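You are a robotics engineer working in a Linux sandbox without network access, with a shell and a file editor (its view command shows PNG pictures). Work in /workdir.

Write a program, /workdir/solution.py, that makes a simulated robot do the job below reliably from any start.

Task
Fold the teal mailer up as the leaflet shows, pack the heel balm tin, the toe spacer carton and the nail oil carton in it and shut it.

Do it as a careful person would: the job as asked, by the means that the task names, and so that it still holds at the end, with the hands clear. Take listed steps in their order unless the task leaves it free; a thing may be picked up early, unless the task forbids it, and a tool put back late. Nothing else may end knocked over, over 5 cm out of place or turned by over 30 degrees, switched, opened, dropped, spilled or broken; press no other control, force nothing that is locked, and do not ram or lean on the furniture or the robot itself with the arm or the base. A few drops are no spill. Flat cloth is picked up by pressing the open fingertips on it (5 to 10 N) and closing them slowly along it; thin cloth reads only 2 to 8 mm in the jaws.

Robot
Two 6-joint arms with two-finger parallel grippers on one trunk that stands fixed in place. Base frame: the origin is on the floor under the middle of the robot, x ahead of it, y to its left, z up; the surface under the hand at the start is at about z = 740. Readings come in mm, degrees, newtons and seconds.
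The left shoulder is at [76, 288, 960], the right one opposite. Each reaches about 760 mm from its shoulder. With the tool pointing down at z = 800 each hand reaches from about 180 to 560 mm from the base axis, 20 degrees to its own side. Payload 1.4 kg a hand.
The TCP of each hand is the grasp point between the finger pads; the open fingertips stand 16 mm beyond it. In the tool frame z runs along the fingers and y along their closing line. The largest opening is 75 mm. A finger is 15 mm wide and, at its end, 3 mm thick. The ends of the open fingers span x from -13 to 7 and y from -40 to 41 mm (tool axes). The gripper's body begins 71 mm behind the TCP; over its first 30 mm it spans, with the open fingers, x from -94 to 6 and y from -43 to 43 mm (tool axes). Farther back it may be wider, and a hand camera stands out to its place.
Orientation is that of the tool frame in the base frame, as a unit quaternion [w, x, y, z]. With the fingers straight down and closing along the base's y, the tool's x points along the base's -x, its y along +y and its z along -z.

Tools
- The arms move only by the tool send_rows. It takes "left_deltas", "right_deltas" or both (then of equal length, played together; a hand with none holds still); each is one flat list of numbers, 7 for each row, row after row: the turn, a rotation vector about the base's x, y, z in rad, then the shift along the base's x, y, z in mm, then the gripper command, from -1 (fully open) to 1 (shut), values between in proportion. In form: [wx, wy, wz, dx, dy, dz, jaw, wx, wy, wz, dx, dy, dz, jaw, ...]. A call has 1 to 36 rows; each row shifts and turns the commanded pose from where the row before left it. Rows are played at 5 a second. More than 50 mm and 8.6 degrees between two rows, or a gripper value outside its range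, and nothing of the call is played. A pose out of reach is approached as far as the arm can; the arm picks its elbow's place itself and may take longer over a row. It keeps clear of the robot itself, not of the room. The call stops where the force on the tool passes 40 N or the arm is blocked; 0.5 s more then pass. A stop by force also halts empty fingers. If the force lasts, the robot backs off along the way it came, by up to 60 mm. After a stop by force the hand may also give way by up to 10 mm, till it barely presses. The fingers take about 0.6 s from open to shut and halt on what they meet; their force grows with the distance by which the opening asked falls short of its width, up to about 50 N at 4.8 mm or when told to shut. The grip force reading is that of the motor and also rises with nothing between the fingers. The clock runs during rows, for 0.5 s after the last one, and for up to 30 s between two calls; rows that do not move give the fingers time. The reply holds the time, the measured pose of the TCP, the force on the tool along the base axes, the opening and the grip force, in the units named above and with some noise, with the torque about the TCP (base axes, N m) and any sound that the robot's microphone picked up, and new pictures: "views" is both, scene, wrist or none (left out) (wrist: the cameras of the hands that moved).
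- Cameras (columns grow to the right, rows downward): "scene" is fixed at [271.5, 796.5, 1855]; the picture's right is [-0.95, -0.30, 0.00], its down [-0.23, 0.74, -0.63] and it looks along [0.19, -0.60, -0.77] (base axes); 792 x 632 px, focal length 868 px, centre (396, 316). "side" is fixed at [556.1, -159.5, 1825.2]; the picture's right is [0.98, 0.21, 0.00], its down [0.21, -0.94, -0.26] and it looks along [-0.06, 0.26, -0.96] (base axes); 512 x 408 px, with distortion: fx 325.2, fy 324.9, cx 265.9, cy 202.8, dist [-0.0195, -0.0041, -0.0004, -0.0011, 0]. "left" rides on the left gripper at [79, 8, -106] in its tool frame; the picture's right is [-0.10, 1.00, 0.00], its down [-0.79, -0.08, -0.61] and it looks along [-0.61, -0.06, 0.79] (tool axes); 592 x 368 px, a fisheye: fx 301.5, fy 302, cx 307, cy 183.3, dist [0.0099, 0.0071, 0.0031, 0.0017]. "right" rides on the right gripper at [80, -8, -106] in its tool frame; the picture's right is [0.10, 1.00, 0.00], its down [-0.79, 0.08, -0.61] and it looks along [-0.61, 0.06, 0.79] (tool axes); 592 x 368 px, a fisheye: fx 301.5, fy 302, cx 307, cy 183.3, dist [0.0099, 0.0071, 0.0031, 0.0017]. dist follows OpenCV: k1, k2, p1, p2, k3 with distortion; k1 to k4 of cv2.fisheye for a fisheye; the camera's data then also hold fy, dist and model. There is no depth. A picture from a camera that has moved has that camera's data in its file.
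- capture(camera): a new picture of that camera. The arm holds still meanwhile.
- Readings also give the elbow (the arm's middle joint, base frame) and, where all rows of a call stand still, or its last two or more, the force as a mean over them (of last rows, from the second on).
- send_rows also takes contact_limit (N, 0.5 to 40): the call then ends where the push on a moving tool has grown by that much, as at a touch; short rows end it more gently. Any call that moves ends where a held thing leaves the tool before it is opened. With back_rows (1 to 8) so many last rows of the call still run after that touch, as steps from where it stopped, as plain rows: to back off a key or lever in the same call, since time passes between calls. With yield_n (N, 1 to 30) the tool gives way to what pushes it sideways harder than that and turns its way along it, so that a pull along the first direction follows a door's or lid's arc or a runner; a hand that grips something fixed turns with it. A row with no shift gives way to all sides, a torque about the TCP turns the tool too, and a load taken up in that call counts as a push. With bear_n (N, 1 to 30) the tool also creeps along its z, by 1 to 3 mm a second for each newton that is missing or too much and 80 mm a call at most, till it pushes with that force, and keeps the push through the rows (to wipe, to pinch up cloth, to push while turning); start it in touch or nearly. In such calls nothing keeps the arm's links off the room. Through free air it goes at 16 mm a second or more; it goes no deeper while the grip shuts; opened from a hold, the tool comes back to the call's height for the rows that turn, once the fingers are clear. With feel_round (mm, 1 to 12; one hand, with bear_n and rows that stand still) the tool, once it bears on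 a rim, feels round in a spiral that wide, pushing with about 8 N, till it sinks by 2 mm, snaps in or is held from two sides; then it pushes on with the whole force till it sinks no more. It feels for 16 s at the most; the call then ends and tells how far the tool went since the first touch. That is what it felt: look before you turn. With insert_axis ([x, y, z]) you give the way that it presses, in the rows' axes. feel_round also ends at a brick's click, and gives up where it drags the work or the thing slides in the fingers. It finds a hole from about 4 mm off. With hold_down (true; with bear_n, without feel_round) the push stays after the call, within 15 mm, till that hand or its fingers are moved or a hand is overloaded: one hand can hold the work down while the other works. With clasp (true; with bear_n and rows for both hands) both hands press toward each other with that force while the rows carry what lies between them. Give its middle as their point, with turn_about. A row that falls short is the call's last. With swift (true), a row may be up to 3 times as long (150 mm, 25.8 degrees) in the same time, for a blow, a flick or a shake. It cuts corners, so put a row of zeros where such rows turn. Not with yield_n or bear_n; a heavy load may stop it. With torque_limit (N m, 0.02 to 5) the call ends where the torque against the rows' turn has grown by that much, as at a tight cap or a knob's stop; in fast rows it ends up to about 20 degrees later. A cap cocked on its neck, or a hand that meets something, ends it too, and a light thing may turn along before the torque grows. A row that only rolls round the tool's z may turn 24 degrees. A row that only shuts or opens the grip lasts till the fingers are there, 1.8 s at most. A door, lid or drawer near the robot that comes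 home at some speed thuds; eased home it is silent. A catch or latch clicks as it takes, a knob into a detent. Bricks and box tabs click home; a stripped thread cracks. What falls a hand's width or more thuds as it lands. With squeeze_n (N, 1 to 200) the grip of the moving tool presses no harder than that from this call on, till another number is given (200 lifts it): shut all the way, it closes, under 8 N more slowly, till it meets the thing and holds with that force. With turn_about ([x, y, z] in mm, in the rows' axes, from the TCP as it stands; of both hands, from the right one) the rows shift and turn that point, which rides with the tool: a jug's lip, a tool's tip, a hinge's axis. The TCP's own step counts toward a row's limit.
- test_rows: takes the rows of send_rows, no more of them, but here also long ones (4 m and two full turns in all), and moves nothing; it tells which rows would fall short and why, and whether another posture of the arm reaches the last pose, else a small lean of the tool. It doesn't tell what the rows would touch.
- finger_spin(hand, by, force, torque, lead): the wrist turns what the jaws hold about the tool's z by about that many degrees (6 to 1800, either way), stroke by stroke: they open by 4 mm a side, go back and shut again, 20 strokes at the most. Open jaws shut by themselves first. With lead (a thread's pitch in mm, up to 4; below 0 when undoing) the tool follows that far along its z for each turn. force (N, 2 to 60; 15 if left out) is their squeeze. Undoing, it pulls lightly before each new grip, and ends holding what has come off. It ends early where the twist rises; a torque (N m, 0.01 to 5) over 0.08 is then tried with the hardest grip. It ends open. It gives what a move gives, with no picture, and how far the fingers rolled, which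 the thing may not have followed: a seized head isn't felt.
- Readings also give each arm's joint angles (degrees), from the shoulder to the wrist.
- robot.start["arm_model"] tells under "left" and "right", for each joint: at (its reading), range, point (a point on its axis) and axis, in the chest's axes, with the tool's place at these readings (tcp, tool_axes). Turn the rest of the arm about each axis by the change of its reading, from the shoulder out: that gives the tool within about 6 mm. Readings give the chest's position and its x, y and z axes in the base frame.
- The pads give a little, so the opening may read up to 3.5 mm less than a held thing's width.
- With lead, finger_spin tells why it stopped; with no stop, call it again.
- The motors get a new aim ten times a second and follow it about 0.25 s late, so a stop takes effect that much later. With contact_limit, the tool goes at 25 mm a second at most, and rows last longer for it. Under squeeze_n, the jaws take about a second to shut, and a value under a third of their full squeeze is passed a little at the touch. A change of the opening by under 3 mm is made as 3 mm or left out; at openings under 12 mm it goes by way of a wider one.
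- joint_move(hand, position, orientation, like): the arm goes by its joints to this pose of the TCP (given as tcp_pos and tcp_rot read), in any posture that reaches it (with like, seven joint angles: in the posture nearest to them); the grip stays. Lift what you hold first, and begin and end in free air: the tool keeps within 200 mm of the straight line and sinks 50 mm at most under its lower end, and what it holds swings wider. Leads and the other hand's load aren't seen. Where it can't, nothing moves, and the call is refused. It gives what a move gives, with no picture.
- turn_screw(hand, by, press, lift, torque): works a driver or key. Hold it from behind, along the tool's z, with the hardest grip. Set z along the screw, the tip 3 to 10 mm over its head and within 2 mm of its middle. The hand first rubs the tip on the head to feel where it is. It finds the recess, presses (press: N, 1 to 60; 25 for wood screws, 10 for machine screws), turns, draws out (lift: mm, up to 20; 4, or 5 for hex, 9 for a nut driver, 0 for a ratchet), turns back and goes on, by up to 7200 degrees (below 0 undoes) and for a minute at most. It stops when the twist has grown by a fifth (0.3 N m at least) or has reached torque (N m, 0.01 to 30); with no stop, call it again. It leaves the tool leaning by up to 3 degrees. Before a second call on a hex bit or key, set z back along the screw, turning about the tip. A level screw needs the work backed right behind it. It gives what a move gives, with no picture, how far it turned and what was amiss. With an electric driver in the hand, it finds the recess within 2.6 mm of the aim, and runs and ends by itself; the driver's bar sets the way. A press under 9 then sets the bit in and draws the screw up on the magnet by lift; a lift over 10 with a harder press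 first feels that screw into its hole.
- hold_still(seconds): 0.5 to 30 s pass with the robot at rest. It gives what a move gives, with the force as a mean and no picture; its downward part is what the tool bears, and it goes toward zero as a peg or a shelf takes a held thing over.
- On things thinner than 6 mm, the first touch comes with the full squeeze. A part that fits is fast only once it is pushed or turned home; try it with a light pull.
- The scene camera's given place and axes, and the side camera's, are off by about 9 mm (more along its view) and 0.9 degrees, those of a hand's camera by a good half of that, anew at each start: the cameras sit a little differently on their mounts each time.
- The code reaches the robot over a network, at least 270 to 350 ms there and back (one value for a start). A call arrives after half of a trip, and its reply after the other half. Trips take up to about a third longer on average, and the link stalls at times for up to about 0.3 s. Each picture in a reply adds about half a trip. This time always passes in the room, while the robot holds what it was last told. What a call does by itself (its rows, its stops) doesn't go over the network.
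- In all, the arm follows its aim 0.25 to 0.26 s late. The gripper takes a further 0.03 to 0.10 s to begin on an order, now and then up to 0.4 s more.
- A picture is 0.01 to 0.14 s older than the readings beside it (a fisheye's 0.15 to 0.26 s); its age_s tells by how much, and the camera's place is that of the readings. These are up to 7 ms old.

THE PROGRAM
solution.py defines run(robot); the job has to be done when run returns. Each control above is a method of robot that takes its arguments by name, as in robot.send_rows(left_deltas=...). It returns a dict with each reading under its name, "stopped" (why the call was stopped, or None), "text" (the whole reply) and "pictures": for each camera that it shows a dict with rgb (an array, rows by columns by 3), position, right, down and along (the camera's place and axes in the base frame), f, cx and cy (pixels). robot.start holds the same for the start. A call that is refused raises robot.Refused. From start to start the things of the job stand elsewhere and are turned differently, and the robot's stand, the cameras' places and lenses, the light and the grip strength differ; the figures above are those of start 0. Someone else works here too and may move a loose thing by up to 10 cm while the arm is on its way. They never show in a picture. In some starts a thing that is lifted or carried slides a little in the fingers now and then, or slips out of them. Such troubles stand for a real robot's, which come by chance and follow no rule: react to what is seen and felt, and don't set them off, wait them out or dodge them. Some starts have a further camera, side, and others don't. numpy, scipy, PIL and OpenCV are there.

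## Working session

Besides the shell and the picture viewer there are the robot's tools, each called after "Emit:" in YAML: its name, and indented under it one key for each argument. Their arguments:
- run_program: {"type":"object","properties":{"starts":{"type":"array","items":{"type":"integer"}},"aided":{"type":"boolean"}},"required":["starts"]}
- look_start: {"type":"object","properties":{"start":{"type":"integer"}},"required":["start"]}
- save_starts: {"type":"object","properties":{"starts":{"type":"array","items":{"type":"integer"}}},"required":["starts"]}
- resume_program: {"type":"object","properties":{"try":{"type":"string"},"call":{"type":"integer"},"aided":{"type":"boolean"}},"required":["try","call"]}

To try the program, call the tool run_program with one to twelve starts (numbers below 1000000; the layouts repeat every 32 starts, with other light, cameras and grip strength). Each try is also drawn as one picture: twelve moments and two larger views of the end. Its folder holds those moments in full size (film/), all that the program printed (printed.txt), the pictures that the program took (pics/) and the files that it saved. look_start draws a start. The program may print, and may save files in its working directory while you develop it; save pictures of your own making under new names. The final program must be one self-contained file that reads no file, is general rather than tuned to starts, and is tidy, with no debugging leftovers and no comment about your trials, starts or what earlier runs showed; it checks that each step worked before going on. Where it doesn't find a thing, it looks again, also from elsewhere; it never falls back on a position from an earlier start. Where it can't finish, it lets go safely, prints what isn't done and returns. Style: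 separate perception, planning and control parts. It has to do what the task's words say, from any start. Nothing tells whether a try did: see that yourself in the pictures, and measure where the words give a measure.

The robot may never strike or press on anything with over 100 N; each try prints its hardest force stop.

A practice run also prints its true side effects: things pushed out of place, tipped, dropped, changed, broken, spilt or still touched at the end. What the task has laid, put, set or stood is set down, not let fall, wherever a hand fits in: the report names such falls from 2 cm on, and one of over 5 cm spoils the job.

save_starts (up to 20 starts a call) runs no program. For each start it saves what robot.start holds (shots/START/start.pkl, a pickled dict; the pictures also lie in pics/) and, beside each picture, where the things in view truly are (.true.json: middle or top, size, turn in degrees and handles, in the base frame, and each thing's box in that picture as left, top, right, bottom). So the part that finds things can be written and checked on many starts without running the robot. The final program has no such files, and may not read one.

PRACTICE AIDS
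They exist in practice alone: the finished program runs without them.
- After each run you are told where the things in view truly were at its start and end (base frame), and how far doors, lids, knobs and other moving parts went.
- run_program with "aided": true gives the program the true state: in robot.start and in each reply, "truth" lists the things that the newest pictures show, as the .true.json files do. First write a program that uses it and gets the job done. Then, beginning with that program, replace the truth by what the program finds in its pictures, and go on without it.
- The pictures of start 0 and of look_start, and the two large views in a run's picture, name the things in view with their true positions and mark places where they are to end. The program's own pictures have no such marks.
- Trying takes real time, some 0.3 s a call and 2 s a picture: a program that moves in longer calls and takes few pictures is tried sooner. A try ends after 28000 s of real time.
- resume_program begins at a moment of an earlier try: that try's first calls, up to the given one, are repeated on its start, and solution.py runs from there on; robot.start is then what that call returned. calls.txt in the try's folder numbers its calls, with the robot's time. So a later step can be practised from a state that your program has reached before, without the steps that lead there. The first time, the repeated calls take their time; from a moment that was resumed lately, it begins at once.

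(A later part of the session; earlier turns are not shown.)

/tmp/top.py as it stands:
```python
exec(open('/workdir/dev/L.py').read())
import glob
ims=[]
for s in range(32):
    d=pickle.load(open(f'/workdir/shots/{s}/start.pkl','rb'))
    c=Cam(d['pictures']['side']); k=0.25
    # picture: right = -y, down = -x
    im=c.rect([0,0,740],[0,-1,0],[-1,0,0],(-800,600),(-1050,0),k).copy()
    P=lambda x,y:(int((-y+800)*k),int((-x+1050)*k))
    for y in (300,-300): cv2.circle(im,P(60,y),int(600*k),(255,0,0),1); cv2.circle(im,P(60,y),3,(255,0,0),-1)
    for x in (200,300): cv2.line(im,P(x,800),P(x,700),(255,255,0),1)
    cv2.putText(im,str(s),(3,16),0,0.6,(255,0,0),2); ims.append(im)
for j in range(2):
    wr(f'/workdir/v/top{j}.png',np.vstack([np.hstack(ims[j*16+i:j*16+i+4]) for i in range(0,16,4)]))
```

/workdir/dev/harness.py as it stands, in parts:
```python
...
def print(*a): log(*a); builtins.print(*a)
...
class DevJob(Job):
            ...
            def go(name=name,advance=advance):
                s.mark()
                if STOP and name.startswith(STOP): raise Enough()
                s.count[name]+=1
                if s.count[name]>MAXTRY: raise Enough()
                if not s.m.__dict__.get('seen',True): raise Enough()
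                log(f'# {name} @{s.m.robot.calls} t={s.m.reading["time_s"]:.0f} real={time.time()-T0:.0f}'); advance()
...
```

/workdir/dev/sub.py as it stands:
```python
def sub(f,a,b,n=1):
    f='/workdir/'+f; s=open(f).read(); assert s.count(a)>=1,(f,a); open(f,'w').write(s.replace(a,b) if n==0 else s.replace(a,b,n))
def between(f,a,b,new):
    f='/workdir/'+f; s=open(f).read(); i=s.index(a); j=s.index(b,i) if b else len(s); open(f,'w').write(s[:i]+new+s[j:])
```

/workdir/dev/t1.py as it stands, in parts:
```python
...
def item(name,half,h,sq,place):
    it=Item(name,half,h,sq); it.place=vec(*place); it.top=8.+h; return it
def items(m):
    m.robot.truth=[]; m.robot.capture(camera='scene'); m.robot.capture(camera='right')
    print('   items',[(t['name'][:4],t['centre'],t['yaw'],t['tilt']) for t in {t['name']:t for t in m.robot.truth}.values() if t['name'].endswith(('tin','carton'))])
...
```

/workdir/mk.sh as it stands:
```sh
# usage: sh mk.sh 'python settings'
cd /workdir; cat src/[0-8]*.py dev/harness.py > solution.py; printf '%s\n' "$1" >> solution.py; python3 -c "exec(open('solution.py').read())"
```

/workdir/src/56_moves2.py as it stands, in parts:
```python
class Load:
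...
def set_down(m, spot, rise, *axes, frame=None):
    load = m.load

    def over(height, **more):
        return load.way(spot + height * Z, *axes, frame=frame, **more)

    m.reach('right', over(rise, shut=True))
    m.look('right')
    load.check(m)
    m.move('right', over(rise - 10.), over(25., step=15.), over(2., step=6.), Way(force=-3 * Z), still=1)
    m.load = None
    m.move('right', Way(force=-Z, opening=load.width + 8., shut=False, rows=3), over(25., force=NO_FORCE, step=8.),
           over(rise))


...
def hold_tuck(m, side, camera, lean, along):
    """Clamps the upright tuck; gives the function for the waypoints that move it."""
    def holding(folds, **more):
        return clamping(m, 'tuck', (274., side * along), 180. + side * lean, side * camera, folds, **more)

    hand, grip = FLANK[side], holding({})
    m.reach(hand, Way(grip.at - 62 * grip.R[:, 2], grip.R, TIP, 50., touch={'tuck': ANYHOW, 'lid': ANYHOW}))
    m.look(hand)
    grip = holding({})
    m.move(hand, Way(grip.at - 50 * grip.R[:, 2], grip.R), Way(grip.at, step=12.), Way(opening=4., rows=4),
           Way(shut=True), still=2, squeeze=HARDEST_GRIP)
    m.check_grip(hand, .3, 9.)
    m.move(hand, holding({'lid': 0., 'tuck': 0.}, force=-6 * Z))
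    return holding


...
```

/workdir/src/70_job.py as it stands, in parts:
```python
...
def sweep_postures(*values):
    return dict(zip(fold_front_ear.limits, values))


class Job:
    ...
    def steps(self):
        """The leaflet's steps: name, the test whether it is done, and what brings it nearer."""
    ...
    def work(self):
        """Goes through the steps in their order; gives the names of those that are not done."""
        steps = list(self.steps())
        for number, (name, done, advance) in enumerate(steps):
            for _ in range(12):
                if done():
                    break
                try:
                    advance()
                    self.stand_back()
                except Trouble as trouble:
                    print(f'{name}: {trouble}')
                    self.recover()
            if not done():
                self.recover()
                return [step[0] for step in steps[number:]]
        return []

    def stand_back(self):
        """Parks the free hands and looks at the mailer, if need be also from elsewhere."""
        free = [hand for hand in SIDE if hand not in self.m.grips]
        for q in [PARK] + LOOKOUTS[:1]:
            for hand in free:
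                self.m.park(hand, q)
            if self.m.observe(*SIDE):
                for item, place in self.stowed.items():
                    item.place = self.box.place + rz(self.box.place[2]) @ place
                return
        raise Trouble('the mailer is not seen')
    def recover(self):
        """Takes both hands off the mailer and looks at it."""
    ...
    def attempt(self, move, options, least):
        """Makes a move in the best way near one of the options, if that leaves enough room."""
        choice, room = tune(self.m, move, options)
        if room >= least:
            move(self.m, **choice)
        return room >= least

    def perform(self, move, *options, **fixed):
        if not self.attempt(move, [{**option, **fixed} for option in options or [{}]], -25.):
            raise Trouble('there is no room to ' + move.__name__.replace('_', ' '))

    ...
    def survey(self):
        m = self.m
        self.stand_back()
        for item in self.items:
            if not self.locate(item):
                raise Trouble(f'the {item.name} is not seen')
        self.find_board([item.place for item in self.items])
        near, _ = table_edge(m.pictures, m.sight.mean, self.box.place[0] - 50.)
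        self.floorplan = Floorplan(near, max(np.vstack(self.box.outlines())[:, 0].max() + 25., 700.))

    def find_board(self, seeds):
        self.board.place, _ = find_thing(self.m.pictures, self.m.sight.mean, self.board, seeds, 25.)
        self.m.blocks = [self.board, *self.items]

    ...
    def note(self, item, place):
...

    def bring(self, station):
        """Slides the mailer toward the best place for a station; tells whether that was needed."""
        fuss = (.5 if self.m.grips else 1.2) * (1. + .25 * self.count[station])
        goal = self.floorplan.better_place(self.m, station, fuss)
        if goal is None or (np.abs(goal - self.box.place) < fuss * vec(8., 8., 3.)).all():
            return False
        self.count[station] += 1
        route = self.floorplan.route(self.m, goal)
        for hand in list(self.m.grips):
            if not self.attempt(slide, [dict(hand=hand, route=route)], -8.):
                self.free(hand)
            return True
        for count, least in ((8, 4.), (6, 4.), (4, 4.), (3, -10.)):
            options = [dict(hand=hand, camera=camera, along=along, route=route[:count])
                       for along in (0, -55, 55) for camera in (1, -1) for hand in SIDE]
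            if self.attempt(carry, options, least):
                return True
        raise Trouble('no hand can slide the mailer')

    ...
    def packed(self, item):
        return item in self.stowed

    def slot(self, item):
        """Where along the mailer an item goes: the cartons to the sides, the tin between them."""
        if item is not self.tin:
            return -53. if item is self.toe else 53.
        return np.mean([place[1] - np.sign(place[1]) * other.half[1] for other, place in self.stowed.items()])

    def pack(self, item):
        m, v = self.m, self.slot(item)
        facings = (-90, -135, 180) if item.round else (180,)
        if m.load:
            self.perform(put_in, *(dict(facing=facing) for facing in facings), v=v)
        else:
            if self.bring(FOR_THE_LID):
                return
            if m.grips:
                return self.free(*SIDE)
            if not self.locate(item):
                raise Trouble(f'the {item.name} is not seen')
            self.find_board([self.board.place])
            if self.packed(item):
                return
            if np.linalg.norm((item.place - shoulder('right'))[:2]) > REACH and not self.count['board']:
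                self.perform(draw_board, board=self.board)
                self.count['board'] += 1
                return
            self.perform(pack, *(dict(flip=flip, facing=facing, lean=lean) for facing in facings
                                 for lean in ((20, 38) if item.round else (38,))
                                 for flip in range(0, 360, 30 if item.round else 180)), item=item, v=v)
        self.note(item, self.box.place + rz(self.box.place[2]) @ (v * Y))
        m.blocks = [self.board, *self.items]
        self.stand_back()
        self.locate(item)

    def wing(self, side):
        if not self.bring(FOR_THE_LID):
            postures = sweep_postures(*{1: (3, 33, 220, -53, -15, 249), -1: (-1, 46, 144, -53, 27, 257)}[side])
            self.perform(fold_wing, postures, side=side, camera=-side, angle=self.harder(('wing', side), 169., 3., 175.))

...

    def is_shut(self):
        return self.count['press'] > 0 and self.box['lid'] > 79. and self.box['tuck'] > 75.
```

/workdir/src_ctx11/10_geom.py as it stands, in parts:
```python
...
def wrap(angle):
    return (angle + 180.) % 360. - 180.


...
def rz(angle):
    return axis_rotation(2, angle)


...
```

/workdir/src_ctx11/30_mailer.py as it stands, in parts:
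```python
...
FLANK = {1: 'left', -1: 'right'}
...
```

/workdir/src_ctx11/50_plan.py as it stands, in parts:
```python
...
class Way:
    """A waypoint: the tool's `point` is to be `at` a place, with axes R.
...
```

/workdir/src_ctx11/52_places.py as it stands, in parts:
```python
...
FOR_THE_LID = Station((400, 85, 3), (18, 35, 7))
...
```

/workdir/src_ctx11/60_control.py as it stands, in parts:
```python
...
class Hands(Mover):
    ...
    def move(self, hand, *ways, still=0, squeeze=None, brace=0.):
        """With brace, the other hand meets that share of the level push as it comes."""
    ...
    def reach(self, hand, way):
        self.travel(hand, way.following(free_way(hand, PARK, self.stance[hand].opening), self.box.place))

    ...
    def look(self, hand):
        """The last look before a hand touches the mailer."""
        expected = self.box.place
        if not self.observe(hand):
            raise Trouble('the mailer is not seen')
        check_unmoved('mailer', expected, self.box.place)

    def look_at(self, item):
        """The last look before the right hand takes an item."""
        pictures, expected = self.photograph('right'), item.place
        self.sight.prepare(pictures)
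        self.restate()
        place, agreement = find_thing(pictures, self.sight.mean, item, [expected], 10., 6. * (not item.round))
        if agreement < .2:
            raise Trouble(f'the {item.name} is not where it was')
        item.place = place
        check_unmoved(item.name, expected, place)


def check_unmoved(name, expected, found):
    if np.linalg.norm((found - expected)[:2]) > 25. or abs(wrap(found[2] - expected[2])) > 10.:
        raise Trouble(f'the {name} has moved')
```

View /workdir/v/a.png

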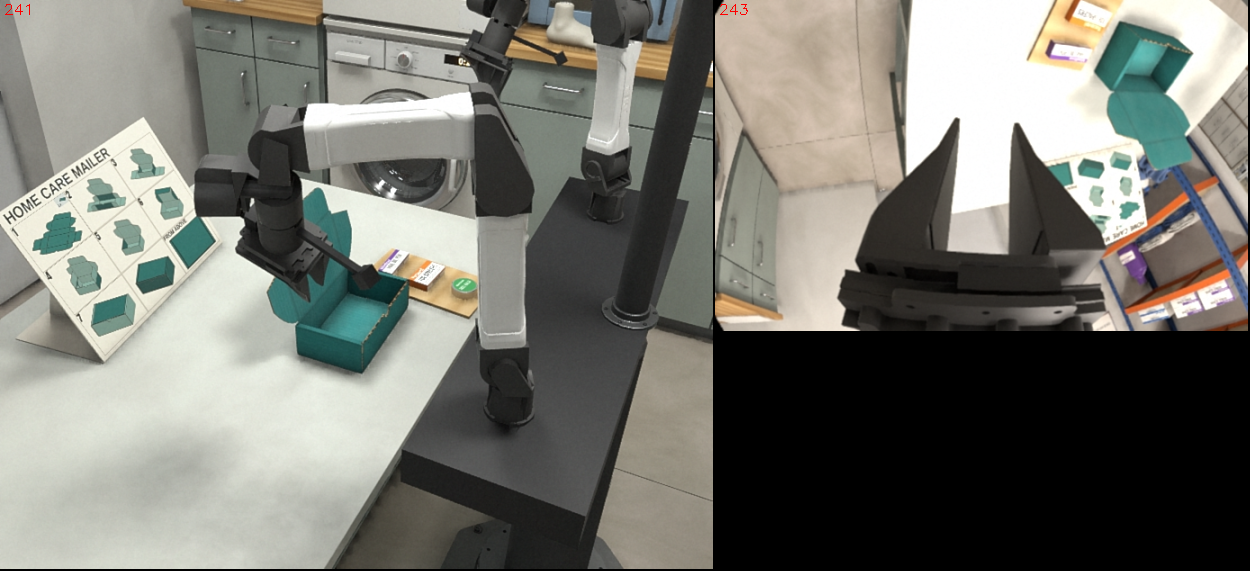

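```bash
cd /workdir && cat src/90_main.py; python3 - <<'EOF'
exec(open('dev/sub.py').read())
f='src/70_job.py'
sub(f,"        self.find_board([item.place for item in self.items])\n",
"""        middle = np.mean([item.place[:2] for item in self.items], 0)
        self.find_board([(*spot, item.place[2] + 90.) for item in (self.toe, self.nail) for spot in (middle, item.place[:2])])
""")
sub(f,"""        return item in self.stowed
""",'''        """Whether an item lies in the mailer, clear of where the tuck and the wings will go."""
        if item not in self.stowed:
            return False
        u, v, yaw = self.stowed[item]
        extent = item.half if item.round else np.abs(rz(yaw)[:2, :2]) @ item.half
        return (u - extent[0] > -51. and abs(v) + extent[1] < 86.) or self.count[item] > 2
''')
sub(f,"        self.note(item, self.box.place + rz(self.box.place[2]) @ (v * Y))\n","        self.count[item] += 1\n        self.note(item, self.box.place + rz(self.box.place[2]) @ (v * Y))\n")
sub(f,"for other, place in self.stowed.items()])","for other, place in self.stowed.items()\n                        if other is not item])")
sub(f,"""    def bring(self, station):
        \"\"\"Slides the mailer toward the best place for a station; tells whether that was needed.\"\"\"
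        fuss = (.5 if self.m.grips else 1.2) * (1. + .25 * self.count[station])
""","""    def bring(self, station, exactly=False):
        \"\"\"Slides the mailer toward the best place for a station; tells whether that was needed.\"\"\"
        fuss = .5 if exactly else (.5 if self.m.grips else 1.2) * (1. + .25 * self.count[station])
""")
between(f,"    def wing(self, side):","    def is_shut",'''    def perform_on_lid(self, move, **choice):
        """Makes a move at the lid, or first slides the mailer to where there is room for it."""
        if self.bring(FOR_THE_LID):
            return
        if not self.attempt(move, [choice], 0.):
            if self.bring(FOR_THE_LID, exactly=True):
                return
            self.perform(move, choice)
        self.count[move, choice['side']] += 1

    def wing(self, side):
        postures = sweep_postures(*{1: (3, 33, 220, -53, -15, 249), -1: (-1, 46, 144, -53, 27, 257)}[side])
        self.perform_on_lid(fold_wing, **postures, side=side, camera=-side,
                            angle=min(169. + 3. * self.count[fold_wing, side], 175.))

    def tuck(self):
        self.perform_on_lid(fold_tuck, side=-1, camera=-1, angle=min(115. + 6. * self.count[fold_tuck, -1], 127.))

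    def lid(self):
        if self.box['lid'] < 68.:
            self.perform_on_lid(lead_tuck_in, side=-1, camera=-1)
        else:
            self.perform(press_lid, dict(hand='right'), dict(hand='left'))
            self.count['press'] += 1

''')
sub(f,"""            if not done():
                self.recover()
                return [step[0] for step in steps[number:]]
        return []
""","""            if not done():
                self.give_up()
                return [step[0] for step in steps[number:]]
        return []

    def give_up(self):
        \"\"\"Lays back what the right hand carries, and takes both hands away.\"\"\"
        load = self.m.load
        try:
            if load:
                set_down(self.m, load.item.bottom * Z, 70., load.flip, frame=load.item.place)
        except Trouble as trouble:
            print(f'laying back the {load.item.name}: {trouble}')
        self.recover()
""")
f='src/60_control.py'
sub(f,"check_unmoved('mailer', expected, self.box.place)","check_unmoved('mailer', expected, self.box.place, 25., 10.)")
sub(f,"check_unmoved(item.name, expected, place)","check_unmoved(item.name, expected, place, 40., 16.)")
sub(f,"""def check_unmoved(name, expected, found):
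    if np.linalg.norm((found - expected)[:2]) > 25. or abs(wrap(found[2] - expected[2])) > 10.:""","""def check_unmoved(name, expected, found, shift, turn):
    if np.linalg.norm((found - expected)[:2]) > shift or abs(wrap(found[2] - expected[2])) > turn:""")
f='src/56_moves2.py'
sub(f,"""    hand, grip = FLANK[side], holding({})
    m.reach(""","""    def as_it_stands():
        return Way(holding({}).at, holding({'lid': max(m.box['lid'] + m.box['tuck'], -3.), 'tuck': 0.}).R)

    hand, grip = FLANK[side], as_it_stands()
    m.reach(""")
sub(f,"    grip = holding({})\n    m.move(hand, Way(grip.at - 50","    grip = as_it_stands()\n    m.move(hand, Way(grip.at - 50")
sub(f,"""    m.reach('right', over(rise, shut=True))
    m.look('right')
""","""    m.reach('right', over(rise, shut=True))
    if frame is None:
        m.look('right')
""")
EOF
sh mk.sh "RESUME=('053_start4',364); FROM='pack the nail'; STOP='bend'; MAXTRY=3"
```

```text
def run(robot):
    hands = Hands(robot, Sight())
    hands.first_look()
    undone = Job(hands).work()
    print('Not done: ' + ', '.join(undone) if undone else 'The mailer is packed and shut.')
```

```bash
cd /workdir && (for n in 0 5; do python3 dev/dry.py $n 2>&1 | tail -4 | cut -c1-300 & done; wait)
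```

```text
5 ok [] 18s robot 569s calls 187 pics 143 [415 120  89] [370 170  -3] [380  70   0] [400  85   3]
0 ok [] 18s robot 567s calls 186 pics 140 [415 120  89] [380  70   0] [400  85   3]
```

```bash
cd /workdir && sh mk.sh "MAXTRY=8"
```

```text
(no output)
```

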